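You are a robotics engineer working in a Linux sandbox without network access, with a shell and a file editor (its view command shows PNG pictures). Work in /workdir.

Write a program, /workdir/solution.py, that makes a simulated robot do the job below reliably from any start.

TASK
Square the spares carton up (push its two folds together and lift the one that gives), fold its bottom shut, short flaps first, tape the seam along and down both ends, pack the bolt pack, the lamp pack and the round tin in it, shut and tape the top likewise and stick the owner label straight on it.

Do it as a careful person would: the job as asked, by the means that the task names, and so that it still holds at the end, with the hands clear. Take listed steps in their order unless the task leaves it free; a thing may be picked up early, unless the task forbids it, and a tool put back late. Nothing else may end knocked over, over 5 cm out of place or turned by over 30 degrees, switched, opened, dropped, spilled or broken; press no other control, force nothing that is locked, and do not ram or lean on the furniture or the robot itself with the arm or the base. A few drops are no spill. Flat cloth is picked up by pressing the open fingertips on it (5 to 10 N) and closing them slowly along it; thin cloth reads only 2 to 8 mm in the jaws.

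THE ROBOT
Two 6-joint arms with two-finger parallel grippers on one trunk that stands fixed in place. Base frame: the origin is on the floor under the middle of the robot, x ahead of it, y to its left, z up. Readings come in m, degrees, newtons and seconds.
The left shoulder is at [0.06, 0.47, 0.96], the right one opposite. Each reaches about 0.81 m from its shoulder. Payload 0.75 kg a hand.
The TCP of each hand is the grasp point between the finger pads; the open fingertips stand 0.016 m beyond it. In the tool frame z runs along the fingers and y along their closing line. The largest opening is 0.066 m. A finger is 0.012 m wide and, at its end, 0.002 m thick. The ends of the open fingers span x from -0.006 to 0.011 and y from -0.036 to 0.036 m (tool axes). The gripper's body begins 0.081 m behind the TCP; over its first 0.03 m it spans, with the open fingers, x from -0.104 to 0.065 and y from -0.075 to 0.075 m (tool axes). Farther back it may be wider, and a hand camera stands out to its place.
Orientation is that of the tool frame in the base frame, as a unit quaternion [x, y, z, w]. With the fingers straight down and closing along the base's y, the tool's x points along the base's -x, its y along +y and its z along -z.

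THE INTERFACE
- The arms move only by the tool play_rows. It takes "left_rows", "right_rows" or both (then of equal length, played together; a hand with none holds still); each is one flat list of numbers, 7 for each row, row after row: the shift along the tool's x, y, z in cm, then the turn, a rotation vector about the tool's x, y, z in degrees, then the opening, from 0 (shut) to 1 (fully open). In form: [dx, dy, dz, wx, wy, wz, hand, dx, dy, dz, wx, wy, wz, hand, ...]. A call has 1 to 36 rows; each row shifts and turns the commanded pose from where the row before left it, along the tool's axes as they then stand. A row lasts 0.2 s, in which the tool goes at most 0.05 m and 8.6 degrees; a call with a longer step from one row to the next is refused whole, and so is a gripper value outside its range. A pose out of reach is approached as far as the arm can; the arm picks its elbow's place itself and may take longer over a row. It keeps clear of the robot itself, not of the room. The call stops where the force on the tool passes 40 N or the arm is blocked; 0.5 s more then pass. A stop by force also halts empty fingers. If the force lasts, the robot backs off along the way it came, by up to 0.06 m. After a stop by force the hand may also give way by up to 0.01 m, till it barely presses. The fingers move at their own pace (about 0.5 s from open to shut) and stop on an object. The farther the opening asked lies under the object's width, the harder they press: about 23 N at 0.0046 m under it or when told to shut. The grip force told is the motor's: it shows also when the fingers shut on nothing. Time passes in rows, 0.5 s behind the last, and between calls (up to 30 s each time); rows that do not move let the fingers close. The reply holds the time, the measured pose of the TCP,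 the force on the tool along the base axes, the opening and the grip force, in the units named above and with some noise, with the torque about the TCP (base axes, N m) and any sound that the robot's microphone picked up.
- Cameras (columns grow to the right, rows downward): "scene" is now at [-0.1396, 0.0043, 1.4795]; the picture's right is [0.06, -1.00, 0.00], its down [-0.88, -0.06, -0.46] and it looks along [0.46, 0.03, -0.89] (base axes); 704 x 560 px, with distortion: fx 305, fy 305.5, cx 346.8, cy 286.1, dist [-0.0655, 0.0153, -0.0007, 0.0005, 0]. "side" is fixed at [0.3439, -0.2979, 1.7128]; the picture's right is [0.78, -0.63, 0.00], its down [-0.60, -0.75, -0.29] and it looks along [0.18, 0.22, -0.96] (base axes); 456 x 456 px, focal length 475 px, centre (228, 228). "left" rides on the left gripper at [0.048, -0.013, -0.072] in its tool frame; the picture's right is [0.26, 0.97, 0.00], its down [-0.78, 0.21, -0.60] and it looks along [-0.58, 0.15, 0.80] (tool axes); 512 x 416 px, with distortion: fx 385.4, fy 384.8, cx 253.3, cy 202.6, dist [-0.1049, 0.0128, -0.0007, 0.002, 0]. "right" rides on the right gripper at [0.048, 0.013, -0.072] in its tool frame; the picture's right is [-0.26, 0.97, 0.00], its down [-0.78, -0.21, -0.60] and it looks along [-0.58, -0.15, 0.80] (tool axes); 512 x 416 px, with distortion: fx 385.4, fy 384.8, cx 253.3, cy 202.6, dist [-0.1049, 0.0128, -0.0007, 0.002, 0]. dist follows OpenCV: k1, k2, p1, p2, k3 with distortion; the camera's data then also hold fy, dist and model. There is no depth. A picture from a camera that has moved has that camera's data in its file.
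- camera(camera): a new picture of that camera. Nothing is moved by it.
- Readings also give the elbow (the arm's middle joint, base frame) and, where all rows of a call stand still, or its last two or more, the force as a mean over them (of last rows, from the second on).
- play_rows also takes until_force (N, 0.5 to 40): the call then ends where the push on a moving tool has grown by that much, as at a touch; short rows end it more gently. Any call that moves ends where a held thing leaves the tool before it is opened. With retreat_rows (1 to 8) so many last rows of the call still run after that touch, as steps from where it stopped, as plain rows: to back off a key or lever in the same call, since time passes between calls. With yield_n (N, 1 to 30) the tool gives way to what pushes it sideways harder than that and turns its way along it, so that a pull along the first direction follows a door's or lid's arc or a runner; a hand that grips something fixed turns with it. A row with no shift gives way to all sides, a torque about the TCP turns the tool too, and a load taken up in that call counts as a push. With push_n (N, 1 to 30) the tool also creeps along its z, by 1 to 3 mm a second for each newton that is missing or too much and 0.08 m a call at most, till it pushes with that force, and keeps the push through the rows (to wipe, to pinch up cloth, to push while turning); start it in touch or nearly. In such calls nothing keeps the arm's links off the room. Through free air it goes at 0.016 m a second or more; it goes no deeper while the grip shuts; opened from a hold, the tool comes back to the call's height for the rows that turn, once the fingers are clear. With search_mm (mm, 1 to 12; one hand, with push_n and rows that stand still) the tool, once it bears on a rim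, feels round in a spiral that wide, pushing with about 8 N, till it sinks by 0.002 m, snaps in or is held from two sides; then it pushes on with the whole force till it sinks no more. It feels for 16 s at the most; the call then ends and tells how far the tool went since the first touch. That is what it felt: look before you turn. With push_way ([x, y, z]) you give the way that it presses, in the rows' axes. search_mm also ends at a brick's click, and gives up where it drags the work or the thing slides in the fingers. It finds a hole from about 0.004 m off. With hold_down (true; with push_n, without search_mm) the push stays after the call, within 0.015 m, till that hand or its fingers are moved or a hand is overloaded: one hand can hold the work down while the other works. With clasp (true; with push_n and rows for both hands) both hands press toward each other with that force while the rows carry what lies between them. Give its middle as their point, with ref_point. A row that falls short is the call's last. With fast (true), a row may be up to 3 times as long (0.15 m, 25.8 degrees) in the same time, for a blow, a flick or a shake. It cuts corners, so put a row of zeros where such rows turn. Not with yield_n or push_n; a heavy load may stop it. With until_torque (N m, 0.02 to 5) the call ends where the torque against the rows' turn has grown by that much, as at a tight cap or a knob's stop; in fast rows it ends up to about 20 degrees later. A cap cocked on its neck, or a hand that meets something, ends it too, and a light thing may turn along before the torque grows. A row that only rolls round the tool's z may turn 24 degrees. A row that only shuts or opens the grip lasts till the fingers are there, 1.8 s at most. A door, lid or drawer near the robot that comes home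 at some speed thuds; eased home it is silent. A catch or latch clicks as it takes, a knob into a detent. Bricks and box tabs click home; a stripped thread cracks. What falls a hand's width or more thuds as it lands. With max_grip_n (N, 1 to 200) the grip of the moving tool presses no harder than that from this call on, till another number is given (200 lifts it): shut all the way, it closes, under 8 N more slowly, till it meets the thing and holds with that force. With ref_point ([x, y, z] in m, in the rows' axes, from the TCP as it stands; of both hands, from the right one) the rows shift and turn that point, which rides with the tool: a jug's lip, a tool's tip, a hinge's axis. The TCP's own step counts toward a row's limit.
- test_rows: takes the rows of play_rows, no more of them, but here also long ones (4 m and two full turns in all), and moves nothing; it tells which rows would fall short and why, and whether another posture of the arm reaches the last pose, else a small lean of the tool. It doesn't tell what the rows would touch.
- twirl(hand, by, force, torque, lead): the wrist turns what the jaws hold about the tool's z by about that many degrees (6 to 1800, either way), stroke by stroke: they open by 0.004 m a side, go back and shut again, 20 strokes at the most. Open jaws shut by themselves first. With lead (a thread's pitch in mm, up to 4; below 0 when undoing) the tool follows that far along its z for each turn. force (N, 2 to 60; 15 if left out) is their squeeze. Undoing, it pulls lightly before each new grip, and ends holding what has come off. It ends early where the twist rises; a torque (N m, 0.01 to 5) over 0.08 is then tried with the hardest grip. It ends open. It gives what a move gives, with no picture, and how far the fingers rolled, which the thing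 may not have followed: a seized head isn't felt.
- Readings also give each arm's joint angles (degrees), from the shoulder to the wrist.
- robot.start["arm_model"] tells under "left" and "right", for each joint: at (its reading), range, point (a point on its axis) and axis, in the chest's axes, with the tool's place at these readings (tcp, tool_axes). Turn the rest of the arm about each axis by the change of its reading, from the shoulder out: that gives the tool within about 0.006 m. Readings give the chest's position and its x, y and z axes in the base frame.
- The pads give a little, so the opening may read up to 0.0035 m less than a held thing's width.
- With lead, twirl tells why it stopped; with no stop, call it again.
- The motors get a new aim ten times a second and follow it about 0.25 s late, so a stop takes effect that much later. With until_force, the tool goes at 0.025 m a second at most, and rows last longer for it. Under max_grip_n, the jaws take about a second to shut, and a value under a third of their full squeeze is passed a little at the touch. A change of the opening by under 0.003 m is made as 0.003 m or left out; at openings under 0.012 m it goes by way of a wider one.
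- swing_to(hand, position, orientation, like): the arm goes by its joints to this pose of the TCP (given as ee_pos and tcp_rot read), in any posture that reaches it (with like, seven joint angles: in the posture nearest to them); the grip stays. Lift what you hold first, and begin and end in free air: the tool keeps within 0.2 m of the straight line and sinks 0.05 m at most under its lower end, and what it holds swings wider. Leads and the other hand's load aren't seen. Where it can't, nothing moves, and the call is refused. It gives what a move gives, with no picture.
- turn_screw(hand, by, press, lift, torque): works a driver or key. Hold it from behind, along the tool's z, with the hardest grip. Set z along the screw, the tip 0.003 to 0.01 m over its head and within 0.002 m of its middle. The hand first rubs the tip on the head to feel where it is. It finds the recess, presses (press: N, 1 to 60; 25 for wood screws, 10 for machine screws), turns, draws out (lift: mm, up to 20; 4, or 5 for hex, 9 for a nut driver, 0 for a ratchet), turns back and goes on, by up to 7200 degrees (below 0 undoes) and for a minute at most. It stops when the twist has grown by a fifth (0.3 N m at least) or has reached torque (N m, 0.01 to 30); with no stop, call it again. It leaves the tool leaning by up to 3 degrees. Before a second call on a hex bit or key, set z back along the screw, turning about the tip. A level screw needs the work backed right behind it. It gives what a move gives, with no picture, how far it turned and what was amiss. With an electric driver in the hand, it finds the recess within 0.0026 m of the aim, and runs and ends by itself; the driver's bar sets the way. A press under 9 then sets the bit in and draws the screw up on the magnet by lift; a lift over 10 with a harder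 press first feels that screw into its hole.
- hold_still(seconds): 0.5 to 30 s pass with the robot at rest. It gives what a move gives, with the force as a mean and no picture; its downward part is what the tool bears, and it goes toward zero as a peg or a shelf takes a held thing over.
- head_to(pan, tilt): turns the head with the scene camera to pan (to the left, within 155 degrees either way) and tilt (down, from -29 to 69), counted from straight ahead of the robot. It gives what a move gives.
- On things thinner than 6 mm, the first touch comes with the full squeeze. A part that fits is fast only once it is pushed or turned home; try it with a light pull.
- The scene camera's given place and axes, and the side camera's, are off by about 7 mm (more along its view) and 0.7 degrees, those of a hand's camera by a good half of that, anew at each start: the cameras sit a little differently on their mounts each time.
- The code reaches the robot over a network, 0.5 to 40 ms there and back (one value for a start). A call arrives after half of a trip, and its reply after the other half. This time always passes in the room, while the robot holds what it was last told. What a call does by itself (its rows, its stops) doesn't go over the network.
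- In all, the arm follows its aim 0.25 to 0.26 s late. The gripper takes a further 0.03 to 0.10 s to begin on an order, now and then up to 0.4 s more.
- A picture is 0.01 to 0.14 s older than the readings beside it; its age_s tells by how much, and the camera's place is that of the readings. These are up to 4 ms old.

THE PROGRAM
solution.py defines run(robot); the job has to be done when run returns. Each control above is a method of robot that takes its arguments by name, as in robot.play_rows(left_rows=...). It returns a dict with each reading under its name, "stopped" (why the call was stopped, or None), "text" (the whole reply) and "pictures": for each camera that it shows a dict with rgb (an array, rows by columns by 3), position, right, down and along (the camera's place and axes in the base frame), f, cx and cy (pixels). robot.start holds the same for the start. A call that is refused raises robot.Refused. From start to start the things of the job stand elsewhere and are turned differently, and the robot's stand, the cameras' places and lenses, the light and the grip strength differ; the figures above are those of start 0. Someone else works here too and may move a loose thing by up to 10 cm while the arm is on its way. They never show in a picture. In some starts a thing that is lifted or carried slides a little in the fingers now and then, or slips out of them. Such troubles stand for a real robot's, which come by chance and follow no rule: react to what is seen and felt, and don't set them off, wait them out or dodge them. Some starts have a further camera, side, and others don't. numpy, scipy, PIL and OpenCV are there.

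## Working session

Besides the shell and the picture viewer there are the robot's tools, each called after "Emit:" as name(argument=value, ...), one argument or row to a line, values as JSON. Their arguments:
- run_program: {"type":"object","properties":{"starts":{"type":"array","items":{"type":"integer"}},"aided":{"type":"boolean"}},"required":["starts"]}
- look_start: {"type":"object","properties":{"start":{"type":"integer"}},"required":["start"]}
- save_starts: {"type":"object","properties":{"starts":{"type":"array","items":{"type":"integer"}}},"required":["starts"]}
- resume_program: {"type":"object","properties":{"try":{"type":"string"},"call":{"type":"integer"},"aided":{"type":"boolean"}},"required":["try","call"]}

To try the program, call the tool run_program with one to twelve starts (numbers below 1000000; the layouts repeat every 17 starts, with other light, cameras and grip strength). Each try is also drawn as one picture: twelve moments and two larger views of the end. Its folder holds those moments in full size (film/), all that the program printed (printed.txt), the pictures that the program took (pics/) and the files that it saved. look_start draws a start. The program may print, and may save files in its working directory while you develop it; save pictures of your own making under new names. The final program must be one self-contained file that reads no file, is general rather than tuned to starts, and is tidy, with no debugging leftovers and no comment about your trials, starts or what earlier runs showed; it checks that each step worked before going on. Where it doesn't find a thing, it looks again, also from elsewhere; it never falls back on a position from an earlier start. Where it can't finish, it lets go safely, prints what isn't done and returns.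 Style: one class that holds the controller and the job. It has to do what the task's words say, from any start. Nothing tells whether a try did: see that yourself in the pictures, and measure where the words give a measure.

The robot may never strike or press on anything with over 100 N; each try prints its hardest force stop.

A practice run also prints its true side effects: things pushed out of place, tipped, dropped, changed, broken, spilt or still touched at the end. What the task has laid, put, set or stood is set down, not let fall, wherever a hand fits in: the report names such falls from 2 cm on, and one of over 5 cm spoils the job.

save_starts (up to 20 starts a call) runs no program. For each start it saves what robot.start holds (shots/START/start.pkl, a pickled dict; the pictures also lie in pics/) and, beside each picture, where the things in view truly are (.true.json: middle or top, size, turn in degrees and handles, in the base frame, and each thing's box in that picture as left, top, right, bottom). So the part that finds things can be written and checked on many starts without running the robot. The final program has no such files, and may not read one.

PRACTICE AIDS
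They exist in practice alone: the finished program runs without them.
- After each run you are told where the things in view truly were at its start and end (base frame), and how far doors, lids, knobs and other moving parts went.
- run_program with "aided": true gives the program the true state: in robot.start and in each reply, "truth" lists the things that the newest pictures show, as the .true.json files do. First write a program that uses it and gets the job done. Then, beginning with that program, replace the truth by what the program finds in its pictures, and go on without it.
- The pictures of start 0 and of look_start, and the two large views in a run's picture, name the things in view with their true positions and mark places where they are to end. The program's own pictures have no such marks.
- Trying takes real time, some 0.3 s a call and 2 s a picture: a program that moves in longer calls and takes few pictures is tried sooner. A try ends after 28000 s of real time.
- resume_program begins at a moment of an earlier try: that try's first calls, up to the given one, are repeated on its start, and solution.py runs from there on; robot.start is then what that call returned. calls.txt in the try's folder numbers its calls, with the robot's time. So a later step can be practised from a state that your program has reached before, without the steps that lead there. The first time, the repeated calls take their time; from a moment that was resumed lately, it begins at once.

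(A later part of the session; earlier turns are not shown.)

View /workdir/v/a.png

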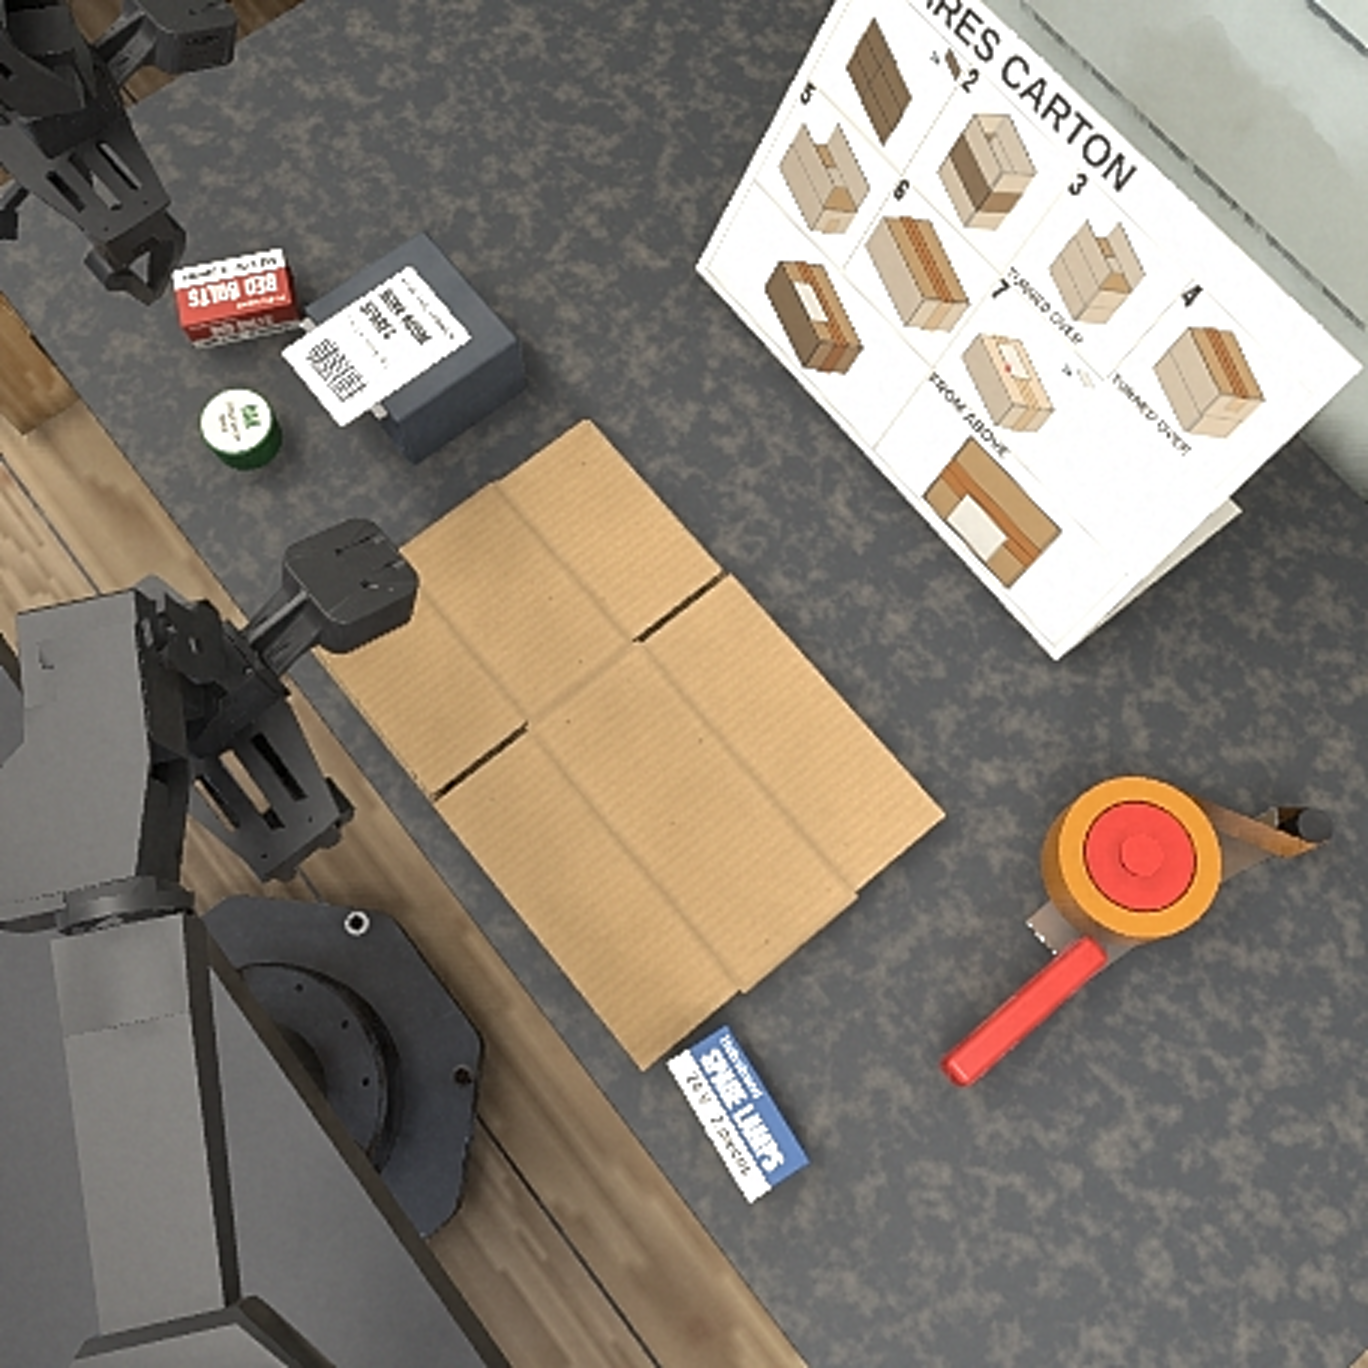

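View /workdir/v/b.png

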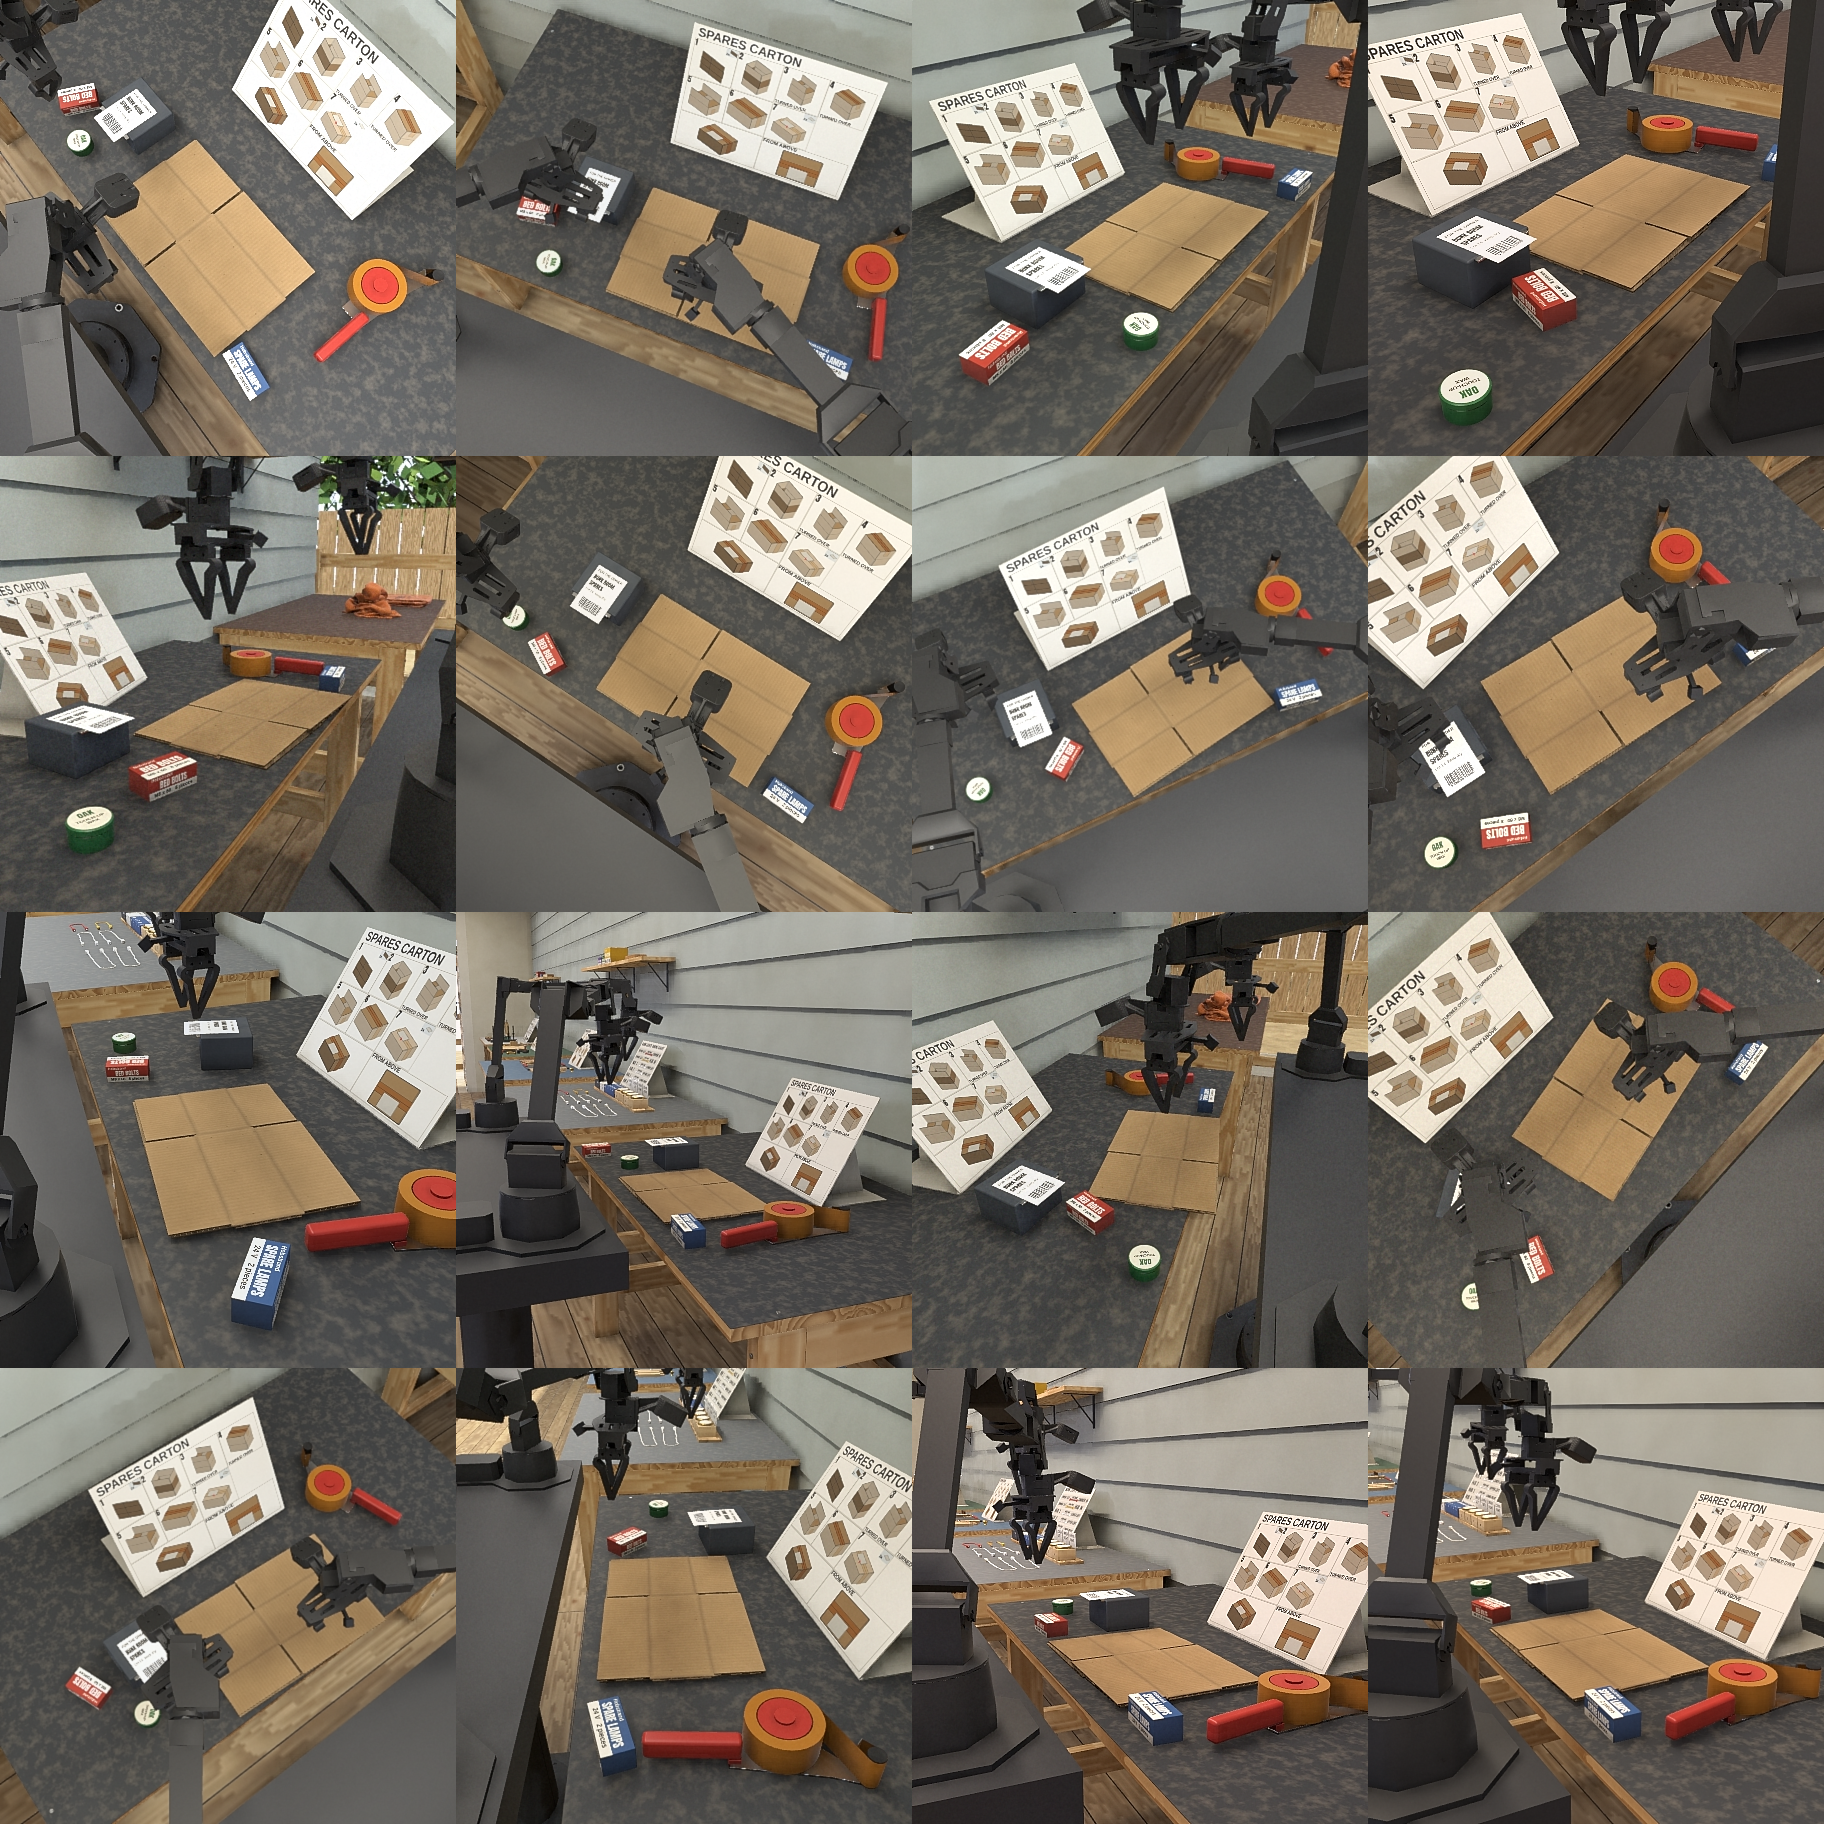

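```bash
cd /workdir; python3 - <<'E'
import json,glob,pickle
names=set()
T={}
for s in range(17):
    d={}
    for f in glob.glob(f'shots/{s}/pics/*.true.json'):
        for t in json.load(open(f))['things']: d[t['name']]=t
    T[s]=d; names|=set(d)
print(names)
for n in ['spares carton','bolt pack','lamp pack','round tin','owner label','label feeder']+[n for n in names if 'tape' in n or 'gun' in n]:
    print(n)
    for s in range(17):
        t=T[s].get(n)
        if t: print('  ',s,t.get('centre'),t.get('size'),t.get('yaw'),t.get('foot_top_z'))
for s in range(17):
    st=pickle.load(open(f'shots/{s}/start.pkl','rb'))
    print(s,st['left_ee_pos'],st['right_ee_pos'],st['chest position'],st['head pan, tilt'],st['pictures']['scene']['position'],st['pictures']['scene']['f'],st['pictures']['left']['f'])
for n in names:
    if 'right' in n:
        for s in range(17):
            if n in T[s]: print(s,T[s][n]); break
E
```

```text
{'spares carton left top flap', 'round tin', 'spares carton front bottom flap', 'spares carton right bottom flap', 'red tape gun', 'spares carton right top flap', 'spares carton left wall', 'label feeder', 'spares carton left bottom flap', 'spares carton back wall', 'owner label', 'lamp pack', 'spares carton front top flap', 'spares carton right wall', 'spares carton inside', 'spares carton back top flap', 'leaflet', 'spares carton back bottom flap', 'spares carton', 'bolt pack'}
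spares carton
   0 [0.477, 0.029, 0.722] [0.24, 0.101, 0.004] -89.0 [0.72, 0.723]
   1 [0.445, 0.05, 0.722] [0.24, 0.101, 0.004] -90.0 [0.72, 0.723]
   2 [0.495, 0.05, 0.722] [0.24, 0.101, 0.004] -90.0 [0.72, 0.723]
   3 [0.495, 0.05, 0.722] [0.24, 0.101, 0.004] -90.0 [0.72, 0.723]
   4 [0.472, 0.027, 0.722] [0.24, 0.101, 0.004] -96.0 [0.72, 0.723]
   5 [0.495, 0.05, 0.722] [0.24, 0.101, 0.004] -90.0 [0.72, 0.723]
   7 [0.428, 0.036, 0.722] [0.24, 0.101, 0.004] -93.0 [0.72, 0.723]
   9 [0.495, 0.05, 0.722] [0.24, 0.101, 0.004] -90.0 [0.72, 0.723]
   10 [0.411, 0.059, 0.722] [0.24, 0.101, 0.004] -83.0 [0.72, 0.723]
   11 [0.462, -0.009, 0.722] [0.24, 0.101, 0.004] -79.0 [0.72, 0.723]
   12 [0.46, 0.045, 0.722] [0.24, 0.101, 0.004] -93.0 [0.72, 0.723]
   14 [0.495, 0.05, 0.722] [0.24, 0.101, 0.004] -90.0 [0.72, 0.723]
   15 [0.495, 0.05, 0.722] [0.24, 0.101, 0.004] -90.0 [0.72, 0.723]
   16 [0.495, 0.05, 0.722] [0.24, 0.101, 0.004] -90.0 [0.72, 0.723]
bolt pack
   0 [0.457, 0.393, 0.737] [0.085, 0.05, 0.035] 155.0 [0.72, 0.755]
   1 [0.424, 0.384, 0.737] [0.085, 0.05, 0.035] -80.0 [0.72, 0.755]
   2 [0.512, 0.404, 0.737] [0.085, 0.05, 0.035] 94.0 [0.72, 0.755]
   3 [0.435, 0.268, 0.737] [0.085, 0.05, 0.035] -21.0 [0.72, 0.755]
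   4 [0.464, 0.27, 0.737] [0.085, 0.05, 0.035] -111.0 [0.72, 0.755]
   5 [0.364, 0.302, 0.737] [0.085, 0.05, 0.035] -118.0 [0.72, 0.755]
   6 [0.365, 0.253, 0.737] [0.085, 0.05, 0.035] 127.0 [0.72, 0.755]
   7 [0.289, 0.261, 0.737] [0.085, 0.05, 0.035] 62.0 [0.72, 0.755]
   8 [0.295, 0.245, 0.737] [0.085, 0.05, 0.035] 165.0 [0.72, 0.755]
   9 [0.362, 0.458, 0.737] [0.085, 0.05, 0.035] 179.0 [0.72, 0.755]
   10 [0.495, 0.247, 0.737] [0.085, 0.05, 0.035] 156.0 [0.72, 0.755]
   11 [0.342, 0.284, 0.737] [0.085, 0.05, 0.035] 158.0 [0.72, 0.755]
   12 [0.575, 0.396, 0.737] [0.085, 0.05, 0.035] 21.0 [0.72, 0.755]
   13 [0.299, 0.267, 0.737] [0.085, 0.05, 0.035] 42.0 [0.72, 0.755]
   14 [0.395, 0.26, 0.737] [0.085, 0.05, 0.035] -86.0 [0.72, 0.755]
   15 [0.391, 0.249, 0.737] [0.085, 0.05, 0.035] 104.0 [0.72, 0.755]
   16 [0.401, 0.305, 0.737] [0.085, 0.05, 0.035] -141.0 [0.72, 0.755]
lamp pack
   0 [0.377, -0.319, 0.74] [0.1, 0.046, 0.04] -97.0 [0.72, 0.76]
   1 [0.333, -0.32, 0.74] [0.1, 0.046, 0.04] -93.0 [0.72, 0.76]
   2 [0.359, -0.394, 0.74] [0.1, 0.046, 0.04] -92.0 [0.72, 0.76]
   3 [0.35, -0.357, 0.74] [0.1, 0.046, 0.04] -79.0 [0.72, 0.76]
   4 [0.375, -0.337, 0.74] [0.1, 0.046, 0.04] -84.0 [0.72, 0.76]
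   5 [0.383, -0.32, 0.74] [0.1, 0.046, 0.04] -93.0 [0.72, 0.76]
   6 [0.275, -0.311, 0.74] [0.1, 0.046, 0.04] -100.0 [0.72, 0.76]
   7 [0.297, -0.363, 0.74] [0.1, 0.046, 0.04] -93.0 [0.72, 0.76]
   8 [0.328, -0.403, 0.74] [0.1, 0.046, 0.04] -126.0 [0.72, 0.76]
   9 [0.383, -0.32, 0.74] [0.1, 0.046, 0.04] -93.0 [0.72, 0.76]
   10 [0.368, -0.339, 0.74] [0.1, 0.046, 0.04] -84.0 [0.72, 0.76]
   11 [0.304, -0.367, 0.74] [0.1, 0.046, 0.04] -83.0 [0.72, 0.76]
   12 [0.393, -0.315, 0.74] [0.1, 0.046, 0.04] -121.0 [0.72, 0.76]
   13 [0.274, -0.324, 0.74] [0.1, 0.046, 0.04] -77.0 [0.72, 0.76]
   14 [0.383, -0.32, 0.74] [0.1, 0.046, 0.04] -93.0 [0.72, 0.76]
   15 [0.383, -0.32, 0.74] [0.1, 0.046, 0.04] -93.0 [0.72, 0.76]
   16 [0.383, -0.32, 0.74] [0.1, 0.046, 0.04] -93.0 [0.72, 0.76]
round tin
   0 [0.397, 0.298, 0.735] [0.055, 0.055, 0.031] -112.0 [0.72, 0.751]
   1 [0.318, 0.305, 0.735] [0.055, 0.055, 0.031] -167.0 [0.72, 0.751]
   2 [0.366, 0.248, 0.735] [0.055, 0.055, 0.031] -16.0 [0.72, 0.751]
   3 [0.387, 0.455, 0.735] [0.055, 0.055, 0.031] 65.0 [0.72, 0.751]
   4 [0.466, 0.425, 0.735] [0.055, 0.055, 0.031] -114.0 [0.72, 0.751]
   5 [0.395, 0.417, 0.735] [0.055, 0.055, 0.031] 18.0 [0.72, 0.751]
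   6 [0.381, 0.454, 0.735] [0.055, 0.055, 0.031] 113.0 [0.72, 0.751]
   7 [0.326, 0.375, 0.735] [0.055, 0.055, 0.031] -103.0 [0.72, 0.751]
   8 [0.315, 0.393, 0.735] [0.055, 0.055, 0.031] 36.0 [0.72, 0.751]
   9 [0.424, 0.28, 0.735] [0.055, 0.055, 0.031] -153.0 [0.72, 0.751]
   10 [0.356, 0.331, 0.735] [0.055, 0.055, 0.031] 24.0 [0.72, 0.751]
   11 [0.38, 0.422, 0.735] [0.055, 0.055, 0.031] -130.0 [0.72, 0.751]
   12 [0.452, 0.327, 0.735] [0.055, 0.055, 0.031] 133.0 [0.72, 0.751]
   13 [0.387, 0.463, 0.735] [0.055, 0.055, 0.031] 119.0 [0.72, 0.751]
   14 [0.476, 0.429, 0.735] [0.055, 0.055, 0.031] -39.0 [0.72, 0.751]
   15 [0.432, 0.443, 0.735] [0.055, 0.055, 0.031] -144.0 [0.72, 0.751]
   16 [0.461, 0.409, 0.735] [0.055, 0.055, 0.031] -146.0 [0.72, 0.751]
owner label
   0 [0.508, 0.259, 0.795] [0.076, 0.114, 0.0] -90.0 [0.794, 0.796]
   1 [0.485, 0.265, 0.795] [0.076, 0.114, 0.0] -90.0 [0.794, 0.796]
   2 [0.535, 0.265, 0.795] [0.076, 0.114, 0.0] -90.0 [0.794, 0.796]
   3 [0.535, 0.265, 0.795] [0.076, 0.114, 0.0] -90.0 [0.794, 0.796]
   4 [0.61, 0.249, 0.795] [0.076, 0.114, 0.0] -96.0 [0.794, 0.796]
   5 [0.535, 0.265, 0.795] [0.076, 0.114, 0.0] -90.0 [0.794, 0.796]
   6 [0.472, 0.293, 0.795] [0.076, 0.114, 0.0] -91.0 [0.794, 0.796]
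   7 [0.445, 0.269, 0.795] [0.076, 0.114, 0.0] -92.0 [0.794, 0.796]
   8 [0.485, 0.27, 0.795] [0.076, 0.114, 0.0] -105.0 [0.794, 0.796]
   9 [0.535, 0.265, 0.795] [0.076, 0.114, 0.0] -90.0 [0.794, 0.796]
   10 [0.609, 0.27, 0.795] [0.076, 0.114, 0.0] -101.0 [0.794, 0.796]
   11 [0.508, 0.265, 0.795] [0.076, 0.114, 0.0] -58.0 [0.794, 0.796]
   12 [0.544, 0.26, 0.795] [0.076, 0.114, 0.0] -90.0 [0.794, 0.796]
   13 [0.508, 0.264, 0.795] [0.076, 0.114, 0.0] -86.0 [0.794, 0.796]
   14 [0.535, 0.265, 0.795] [0.076, 0.114, 0.0] -90.0 [0.794, 0.796]
   15 [0.535, 0.265, 0.795] [0.076, 0.114, 0.0] -90.0 [0.794, 0.796]
   16 [0.535, 0.265, 0.795] [0.076, 0.114, 0.0] -90.0 [0.794, 0.796]
label feeder
   0 [0.534, 0.259, 0.757] [0.12, 0.118, 0.075] -90.0 [0.72, 0.795]
   1 [0.511, 0.265, 0.757] [0.12, 0.118, 0.075] -90.0 [0.72, 0.795]
   2 [0.561, 0.265, 0.757] [0.12, 0.118, 0.075] -90.0 [0.72, 0.795]
   3 [0.561, 0.265, 0.757] [0.12, 0.118, 0.075] -90.0 [0.72, 0.795]
   4 [0.635, 0.247, 0.757] [0.12, 0.118, 0.075] -96.0 [0.72, 0.795]
   5 [0.561, 0.265, 0.757] [0.12, 0.118, 0.075] -90.0 [0.72, 0.795]
   6 [0.498, 0.293, 0.757] [0.12, 0.118, 0.075] -91.0 [0.72, 0.795]
   7 [0.471, 0.269, 0.757] [0.12, 0.118, 0.075] -92.0 [0.72, 0.795]
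   8 [0.51, 0.263, 0.757] [0.12, 0.118, 0.075] -105.0 [0.72, 0.795]
   9 [0.561, 0.265, 0.757] [0.12, 0.118, 0.075] -90.0 [0.72, 0.795]
   10 [0.635, 0.265, 0.757] [0.12, 0.118, 0.075] -101.0 [0.72, 0.795]
   11 [0.53, 0.279, 0.757] [0.12, 0.118, 0.075] -58.0 [0.72, 0.795]
   12 [0.57, 0.26, 0.757] [0.12, 0.118, 0.075] -90.0 [0.72, 0.795]
   13 [0.534, 0.266, 0.757] [0.12, 0.118, 0.075] -86.0 [0.72, 0.795]
   14 [0.561, 0.265, 0.757] [0.12, 0.118, 0.075] -90.0 [0.72, 0.795]
   15 [0.561, 0.265, 0.757] [0.12, 0.118, 0.075] -90.0 [0.72, 0.795]
   16 [0.561, 0.265, 0.757] [0.12, 0.118, 0.075] -90.0 [0.72, 0.795]
red tape gun
   6 [0.488, -0.413, 0.749] [0.307, 0.125, 0.058] 3.0 [0.72, 0.778]
   11 [0.514, -0.401, 0.749] [0.307, 0.125, 0.058] 8.0 [0.72, 0.778]
0 [0.394, 0.3001, 0.977] [0.2843, -0.0427, 1.0125] [0.0, -0.0002, 0.96] [3.7, 62.5] [-0.1396  0.0043  1.4795] 305.0 385.4
1 [0.35, 0.2288, 1.0334] [0.2781, -0.0757, 1.0408] [0.0002, 0.0, 0.9599] [7.5, 46.7] [-0.1222  0.0111  1.5008] 341.2 385.4
2 [0.3466, 0.2346, 1.0617] [0.3452, -0.0663, 0.9814] [-0.0, 0.0001, 0.96] [-9.7, 57.5] [-0.1342 -0.0124  1.4856] 314.3 385.4
3 [0.3505, 0.2284, 1.0381] [0.3414, -0.0873, 1.0115] [-0.0002, 0.0001, 0.9601] [0.6, 59.8] [-1.3600e-01  8.0000e-04  1.4828e+00] 345.2 385.4
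4 [0.39, 0.2363, 0.9828] [0.2794, -0.0722, 1.055] [-0.0, 0.0, 0.9601] [0.0, 47.6] [-1.2230e-01  1.0000e-04  1.4994e+00] 394.9 385.4
5 [0.3825, 0.341, 0.9869] [0.3407, -0.0872, 1.0099] [0.0001, -0.0001, 0.9601] [3.7, 54.1] [-0.1293  0.0051  1.4902] 287.3 385.4
6 [0.4203, 0.3756, 1.0495] [0.3436, -0.0742, 0.9608] [-0.0, -0.0, 0.9601] [0.8, 54.7] [-1.2990e-01  1.1000e-03  1.4894e+00] 351.3 385.4
7 [0.4085, 0.2966, 0.9779] [0.2794, -0.0704, 1.0249] [-0.0, -0.0001, 0.96] [-0.3, 65.2] [-1.4310e-01 -3.0000e-04  1.4765e+00] 365.6 385.4
8 [0.4076, 0.3116, 0.9714] [0.3435, -0.0744, 0.9712] [-0.0, 0.0002, 0.9602] [-7.2, 52.9] [-0.1284 -0.01    1.4918] 330.8 385.4
9 [0.425, 0.3292, 1.0512] [0.2846, -0.0413, 1.0381] [-0.0, -0.0002, 0.9601] [9.7, 60.8] [-0.1383  0.0118  1.4815] 296.5 385.4
10 [0.3485, 0.2307, 1.0006] [0.2797, -0.0709, 1.0301] [0.0002, -0.0001, 0.9602] [-9.7, 54.8] [-0.1311 -0.013   1.4892] 291.3 385.4
11 [0.4276, 0.2379, 0.981] [0.4018, -0.1049, 0.9578] [0.0, 0.0001, 0.9599] [8.0, 54.8] [-0.1307  0.0106  1.4893] 335.0 385.4
12 [0.3611, 0.2616, 1.0391] [0.3468, -0.0546, 0.9579] [-0.0002, -0.0002, 0.96] [-4.1, 49.9] [-0.1249 -0.0059  1.496 ] 361.6 385.4
13 [0.457, 0.3426, 1.028] [0.2874, -0.0092, 0.9858] [-0.0001, -0.0, 0.9599] [2.4, 57.0] [-0.1326  0.0032  1.4863] 347.0 385.4
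14 [0.3438, 0.2385, 1.0485] [0.285, -0.0387, 0.9517] [0.0001, 0.0001, 0.96] [0.0, 44.1] [-1.1910e-01 -1.0000e-04  1.5047e+00] 385.0 385.4
15 [0.4187, 0.3103, 1.0453] [0.3399, -0.0915, 1.0042] [0.0001, -0.0001, 0.9599] [-4.6, 44.5] [-0.1197 -0.007   1.5041] 303.4 385.4
16 [0.4293, 0.2615, 0.9762] [0.3475, -0.0557, 0.9932] [0.0, 0.0, 0.9598] [4.5, 58.8] [-0.135   0.0056  1.4841] 380.8 385.4
3 {'name': 'spares carton right bottom flap', 'centre': [0.405, -0.155, 0.725], 'handles': [[0.37, -0.128, 0.724]], 'moves': 'turns', 'axis': [0.0, 1.0, -0.03], 'pivot': [0.448, -0.155, 0.725], 'now': -0.0, 'shut_open': [90.0, 0.0]}
13 {'name': 'spares carton right top flap', 'centre': [0.476, -0.128, 0.725], 'handles': [[0.511, -0.128, 0.725]], 'moves': 'turns', 'axis': [-0.02, -1.0, 0.03], 'pivot': [0.433, -0.127, 0.725], 'now': -0.0, 'shut_open': [90.0, 0.0]}
8 {'name': 'spares carton right wall', 'centre': [0.39, -0.209, 0.725], 'moves': 'turns', 'axis': [-1.0, 0.08, 0.0], 'pivot': [0.397, -0.124, 0.723], 'now': 2.0, 'shut_open': [90.0, 0.0]}
```

```bash
cd /workdir; ls; python3 - <<'E'
import json,glob,pickle
for s in range(17):
    d={}
    for f in glob.glob(f'shots/{s}/pics/*.true.json'):
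        for t in json.load(open(f))['things']: d[t['name']]=t
    for n in ['leaflet','red tape gun','spares carton back wall']:
        if n in d: print(s,d[n])
E
python3 - <<'E'
import cv2, numpy as np
ims=[]
for s,(x0,y0,x1,y1) in [(13,(170,300,456,440)),(9,(250,270,420,350)),(3,(240,90,400,170)),(12,(280,60,420,170)),(7,(260,30,400,150)),(5,(340,200,456,370))]:
    a=cv2.imread(f'/workdir/shots/{s}/pics/000_side.png')[y0:y1,x0:x1]
    f=min(900/a.shape[1],500/a.shape[0])
    a=cv2.resize(a,None,fx=f,fy=f,interpolation=cv2.INTER_CUBIC)
    c=np.zeros((500,900,3),np.uint8); c[:a.shape[0],:a.shape[1]]=a[:500,:900]; ims.append(c)
cv2.imwrite('/workdir/v/a.png',np.vstack([np.hstack(ims[i*2:i*2+2]) for i in range(3)]))
E
```

```text
pics
shots
start0
v
0 {'name': 'spares carton back wall', 'centre': [0.48, -0.141, 0.732], 'moves': 'turns', 'axis': [-1.0, -0.02, 0.0], 'pivot': [0.482, -0.261, 0.73], 'now': 178.0, 'shut_open': [90.0, 0.0]}
1 {'name': 'spares carton back wall', 'centre': [0.445, -0.12, 0.732], 'moves': 'turns', 'axis': [-1.0, 0.0, 0.0], 'pivot': [0.445, -0.24, 0.73], 'now': 178.0, 'shut_open': [90.0, 0.0], 'box': [-17, -15, 6, 68]}
2 {'name': 'spares carton back wall', 'centre': [0.495, -0.12, 0.732], 'moves': 'turns', 'axis': [-1.0, 0.0, 0.0], 'pivot': [0.495, -0.24, 0.73], 'now': 178.0, 'shut_open': [90.0, 0.0], 'box': [-18, 23, 14, 92]}
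3 {'name': 'spares carton back wall', 'centre': [0.495, -0.12, 0.732], 'moves': 'turns', 'axis': [-1.0, 0.0, 0.0], 'pivot': [0.495, -0.24, 0.73], 'now': 178.0, 'shut_open': [90.0, 0.0], 'box': [-20, 56, 8, 129]}
4 {'name': 'spares carton back wall', 'centre': [0.454, -0.142, 0.732], 'moves': 'turns', 'axis': [-0.99, 0.11, 0.0], 'pivot': [0.441, -0.261, 0.73], 'now': 178.0, 'shut_open': [90.0, 0.0]}
5 {'name': 'spares carton back wall', 'centre': [0.495, -0.12, 0.732], 'moves': 'turns', 'axis': [-1.0, 0.0, 0.0], 'pivot': [0.495, -0.24, 0.73], 'now': 178.0, 'shut_open': [90.0, 0.0]}
6 {'name': 'leaflet', 'centre': [0.715, 0.005, 0.853], 'size': [0.42, 0.193, 0.265], 'yaw': -84.0, 'tilt': 0, 'foot_top_z': [0.72, 0.985], 'box': [50, 196, 84, 258]}
6 {'name': 'red tape gun', 'centre': [0.488, -0.413, 0.749], 'size': [0.307, 0.125, 0.058], 'yaw': 3.0, 'tilt': 0, 'foot_top_z': [0.72, 0.778], 'handles': [[0.395, -0.435, 0.749]]}
6 {'name': 'spares carton back wall', 'centre': [0.4, -0.119, 0.732], 'moves': 'turns', 'axis': [-0.99, -0.15, 0.0], 'pivot': [0.418, -0.237, 0.73], 'now': 178.0, 'shut_open': [90.0, 0.0]}
7 {'name': 'spares carton back wall', 'centre': [0.42, -0.134, 0.732], 'moves': 'turns', 'axis': [-1.0, 0.05, 0.0], 'pivot': [0.414, -0.254, 0.73], 'now': 178.0, 'shut_open': [90.0, 0.0]}
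8 {'name': 'spares carton back wall', 'centre': [0.393, -0.174, 0.732], 'moves': 'turns', 'axis': [-1.0, 0.08, 0.0], 'pivot': [0.383, -0.293, 0.73], 'now': 178.0, 'shut_open': [90.0, 0.0]}
9 {'name': 'spares carton back wall', 'centre': [0.495, -0.12, 0.732], 'moves': 'turns', 'axis': [-1.0, 0.0, 0.0], 'pivot': [0.495, -0.24, 0.73], 'now': 178.0, 'shut_open': [90.0, 0.0]}
10 {'name': 'spares carton back wall', 'centre': [0.432, -0.11, 0.732], 'moves': 'turns', 'axis': [-0.99, -0.13, 0.0], 'pivot': [0.447, -0.229, 0.73], 'now': 178.0, 'shut_open': [90.0, 0.0]}
11 {'name': 'red tape gun', 'centre': [0.514, -0.401, 0.749], 'size': [0.307, 0.125, 0.058], 'yaw': 8.0, 'tilt': 0, 'foot_top_z': [0.72, 0.778], 'handles': [[0.423, -0.431, 0.749]]}
11 {'name': 'spares carton back wall', 'centre': [0.494, -0.176, 0.732], 'moves': 'turns', 'axis': [-0.98, -0.18, 0.0], 'pivot': [0.516, -0.294, 0.73], 'now': 178.0, 'shut_open': [90.0, 0.0]}
12 {'name': 'spares carton back wall', 'centre': [0.45, -0.124, 0.732], 'moves': 'turns', 'axis': [-1.0, 0.06, 0.0], 'pivot': [0.442, -0.244, 0.73], 'now': 178.0, 'shut_open': [90.0, 0.0]}
13 {'name': 'spares carton back wall', 'centre': [0.387, -0.091, 0.732], 'moves': 'turns', 'axis': [-1.0, 0.02, 0.0], 'pivot': [0.384, -0.211, 0.73], 'now': 178.0, 'shut_open': [90.0, 0.0]}
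14 {'name': 'spares carton back wall', 'centre': [0.495, -0.12, 0.732], 'moves': 'turns', 'axis': [-1.0, 0.0, 0.0], 'pivot': [0.495, -0.24, 0.73], 'now': 178.0, 'shut_open': [90.0, 0.0], 'box': [-19, 52, 9, 115]}
15 {'name': 'spares carton back wall', 'centre': [0.495, -0.12, 0.732], 'moves': 'turns', 'axis': [-1.0, 0.0, 0.0], 'pivot': [0.495, -0.24, 0.73], 'now': 178.0, 'shut_open': [90.0, 0.0]}
16 {'name': 'spares carton back wall', 'centre': [0.495, -0.12, 0.732], 'moves': 'turns', 'axis': [-1.0, 0.0, 0.0], 'pivot': [0.495, -0.24, 0.73], 'now': 178.0, 'shut_open': [90.0, 0.0]}
```

View /workdir/v/a.png

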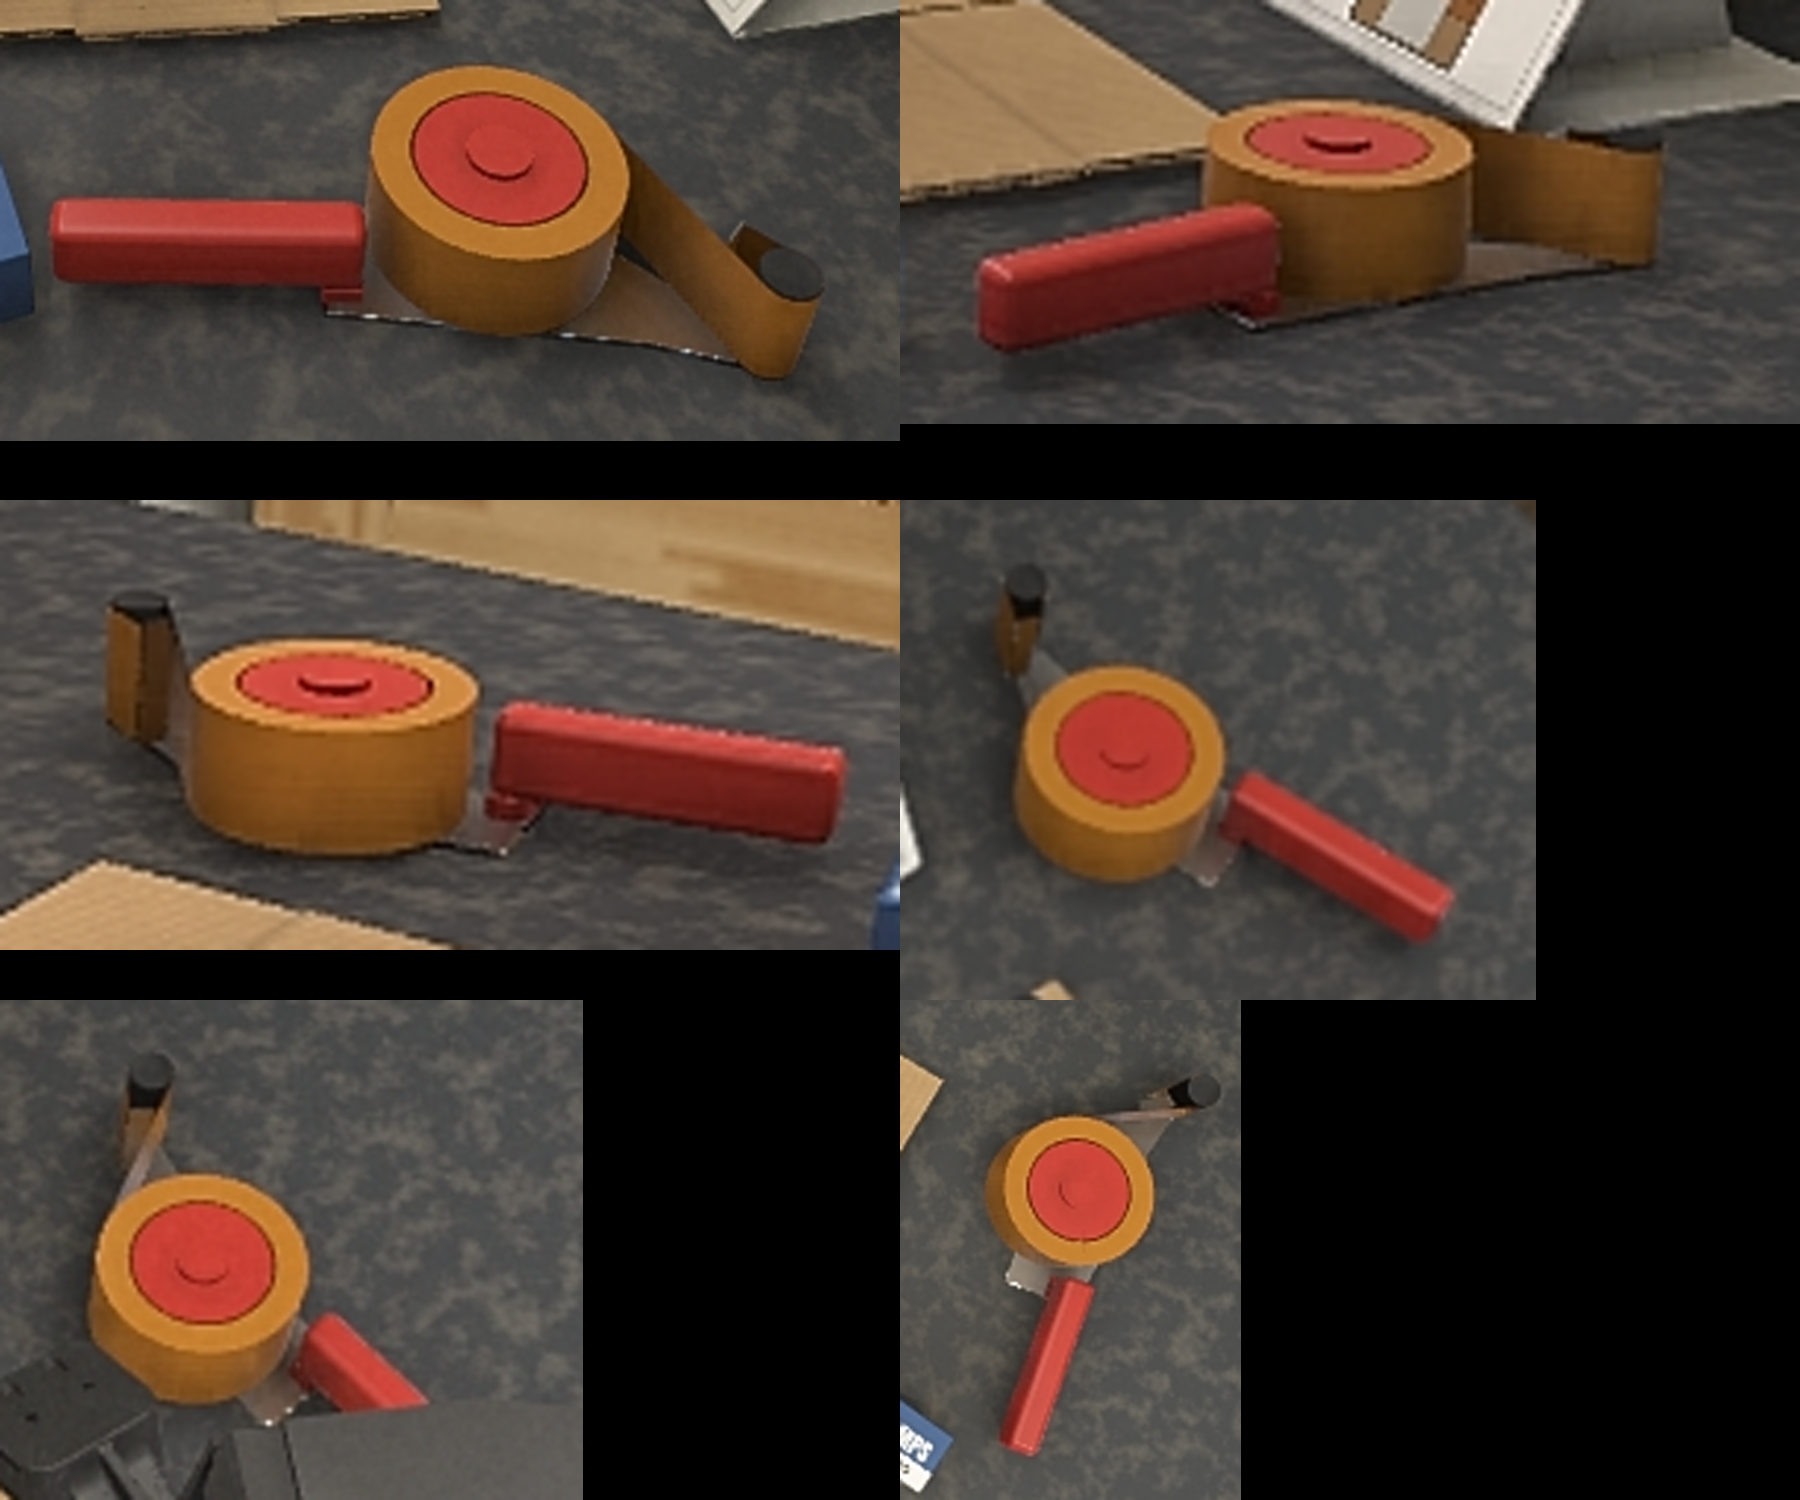

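```bash
mkdir -p /workdir/dev && cd /workdir && cat > dev/base.py <<'E'
import pickle, time
import cv2
import numpy as np
from scipy.spatial.transform import Rotation as Rot, Slerp

def unit(v):
    v = np.asarray(v, float)
    return v / np.linalg.norm(v)

def frame(z, y=None, x=None):
    z = unit(z)
    if y is not None:
        x = unit(np.cross(y, z)); y = np.cross(z, x)
    else:
        y = unit(np.cross(z, x)); x = np.cross(y, z)
    return np.column_stack([x, y, z])

def rot(axis, deg):
    return Rot.from_rotvec(unit(axis) * np.radians(deg)).as_matrix()

X, Y, Z = np.eye(3)
DOWN = frame(-Z, Y)
np.set_printoptions(precision=4, suppress=True, linewidth=200)

class Base:
    def __init__(self, robot):
        self.robot = robot
        self.last = robot.start
        self.cmd = {h: self.pose(h) for h in ('left', 'right')}
        self.grip = {h: min(1, self.last[h + '_gripper_width'] / 0.066) for h in ('left', 'right')}
        self.log = []
    def pose(self, h):
        return np.array(self.last[h + '_ee_pos']), Rot.from_quat(self.last[h + '_tcp_rot']).as_matrix()
    def note(self, tag):
        r = self.last
        for h in ('left', 'right'):
            p, R = self.pose(h)
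            e = Rot.from_matrix(R @ self.cmd[h][1].T).as_rotvec(degrees=True)
            print(tag, h, 't', r['t'], 'p', p, 'err', ((p - self.cmd[h][0]) * 1000).round(1), e.round(1), 'F', r[h + '_force'], 'w', r[h + '_gripper_width'], 'q', r[h + '_joint angles'], r['stopped'])
    def play(self, paths, **kw):
        n = max(len(p) for p in paths.values())
        for h in paths:
            paths[h] = paths[h] + [paths[h][-1]] * (n - len(paths[h]))
        for i in range(0, n, 36):
            args = {}
            for h, path in paths.items():
                p0, R0 = self.cmd[h]
                rows = []
                for p, R, g in path[i:i + 36]:
                    rows += list(R0.T @ (p - p0) * 100) + list(Rot.from_matrix(R0.T @ R).as_rotvec(degrees=True)) + [g]
                    p0, R0 = p, R
                    self.grip[h] = g
                self.cmd[h] = (p0, R0)
                args[h + '_rows'] = [float(v) for v in rows]
            self.last = self.robot.play_rows(**args, **kw)
            if self.last['stopped']:
                print('STOP', self.last['stopped'])
                break
        return self.last
    def line(self, a, b, g, step=0.03, turn=7):
        (p0, R0), (p1, R1) = a, b
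        p1 = np.asarray(p1, float)
        w = Rot.from_matrix(R0.T @ R1).as_rotvec()
        n = max(1, int(np.ceil(max(np.linalg.norm(p1 - p0) / step, np.degrees(np.linalg.norm(w)) / turn))))
        return [(p0 + (p1 - p0) * k / n, R0 @ Rot.from_rotvec(w * k / n).as_matrix(), g) for k in range(1, n + 1)]
    def move(self, step=0.03, turn=7, kw={}, **goals):
        paths = {}
        for h, goal in goals.items():
            goal = goal if isinstance(goal, list) else [goal]
            at, g, path = self.cmd[h], self.grip[h], []
            for w in goal:
                if len(w) > 2: g = w[2]
                path += self.line(at, w[:2], g, step, turn)
                at = path[-1][:2]
            paths[h] = path
        return self.play(paths, **kw)
    def shot(self, cam):
        r = self.robot.camera(camera=cam)
        return r['pictures'][cam]
    def look_pose(self, h, eye, target, up=Z):
        s = 1 if h == 'left' else -1
        c = np.array([0.048, -0.013 * s, -0.072])
        C = frame([-0.58, 0.15 * s, 0.80], y=[-0.78, 0.21 * s, -0.60])
        W = frame(np.array(target) - np.array(eye), y=up)
        R = W @ C.T
        return np.array(eye) - R @ c, R
E
cat > dev/e1.py <<'E'
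def run(robot):
    import os
    print(os.getcwd(), os.listdir('.'))
    b = Base(robot)
    print([k for k in robot.start])
    b.note('start')
    t=time.time()
    r = b.move(left=([0.35, 0.35, 1.05], DOWN), right=([0.35, -0.40, 1.0], DOWN)); b.note('a')
    print(time.time()-t, r['text'], list(r), list(r['pictures']))
    for i in range(3):
        b.move(left=b.cmd['left'], right=b.cmd['right']); b.note('zero')
    r=robot.head_to(pan=0, tilt=50); print(r['text'], list(r['pictures']))
    t=time.time()
    r=robot.camera(camera='scene'); print(time.time()-t, r['text'], list(r))
    b.shot('right')
    b.move(right=([0.50, -0.42, 0.87], DOWN)); b.note('b'); b.shot('right')
    b.move(right=b.look_pose('right',[0.66, -0.44, 0.90],[0.70,-0.44,0.75],X)); b.note('b'); b.shot('right')
    b.move(right=b.look_pose('right',[0.52, 0.0, 1.0],[0.8,0.0,0.85],Z)); b.note('c'); b.shot('right')
    b.move(right=b.look_pose('right',[0.60, 0.08, 0.98],[0.82,0.08,0.88],Z)); b.note('c'); b.shot('right')
    b.move(right=b.look_pose('right',[0.60, -0.08, 0.98],[0.82,-0.08,0.88],Z)); b.note('c'); b.shot('right')
    b.move(right=b.look_pose('right',[0.60, -0.08, 0.88],[0.77,-0.08,0.77],Z)); b.note('c'); b.shot('right')
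    b.move(right=b.look_pose('right',[0.60, 0.1, 0.88],[0.77,0.1,0.77],Z)); b.note('c'); b.shot('right')
    b.move(right=([0.35, -0.40, 1.0], DOWN))
    b.move(left=b.look_pose('left',[0.36, 0.20, 0.87],[0.5,0.26,0.79],Z)); b.note('c'); b.shot('left')
    b.move(left=([0.35, 0.35, 1.05], DOWN))
    print(b.last.get('truth'))
E
cat dev/base.py dev/e1.py > solution.py
```

```text
(no output)
```

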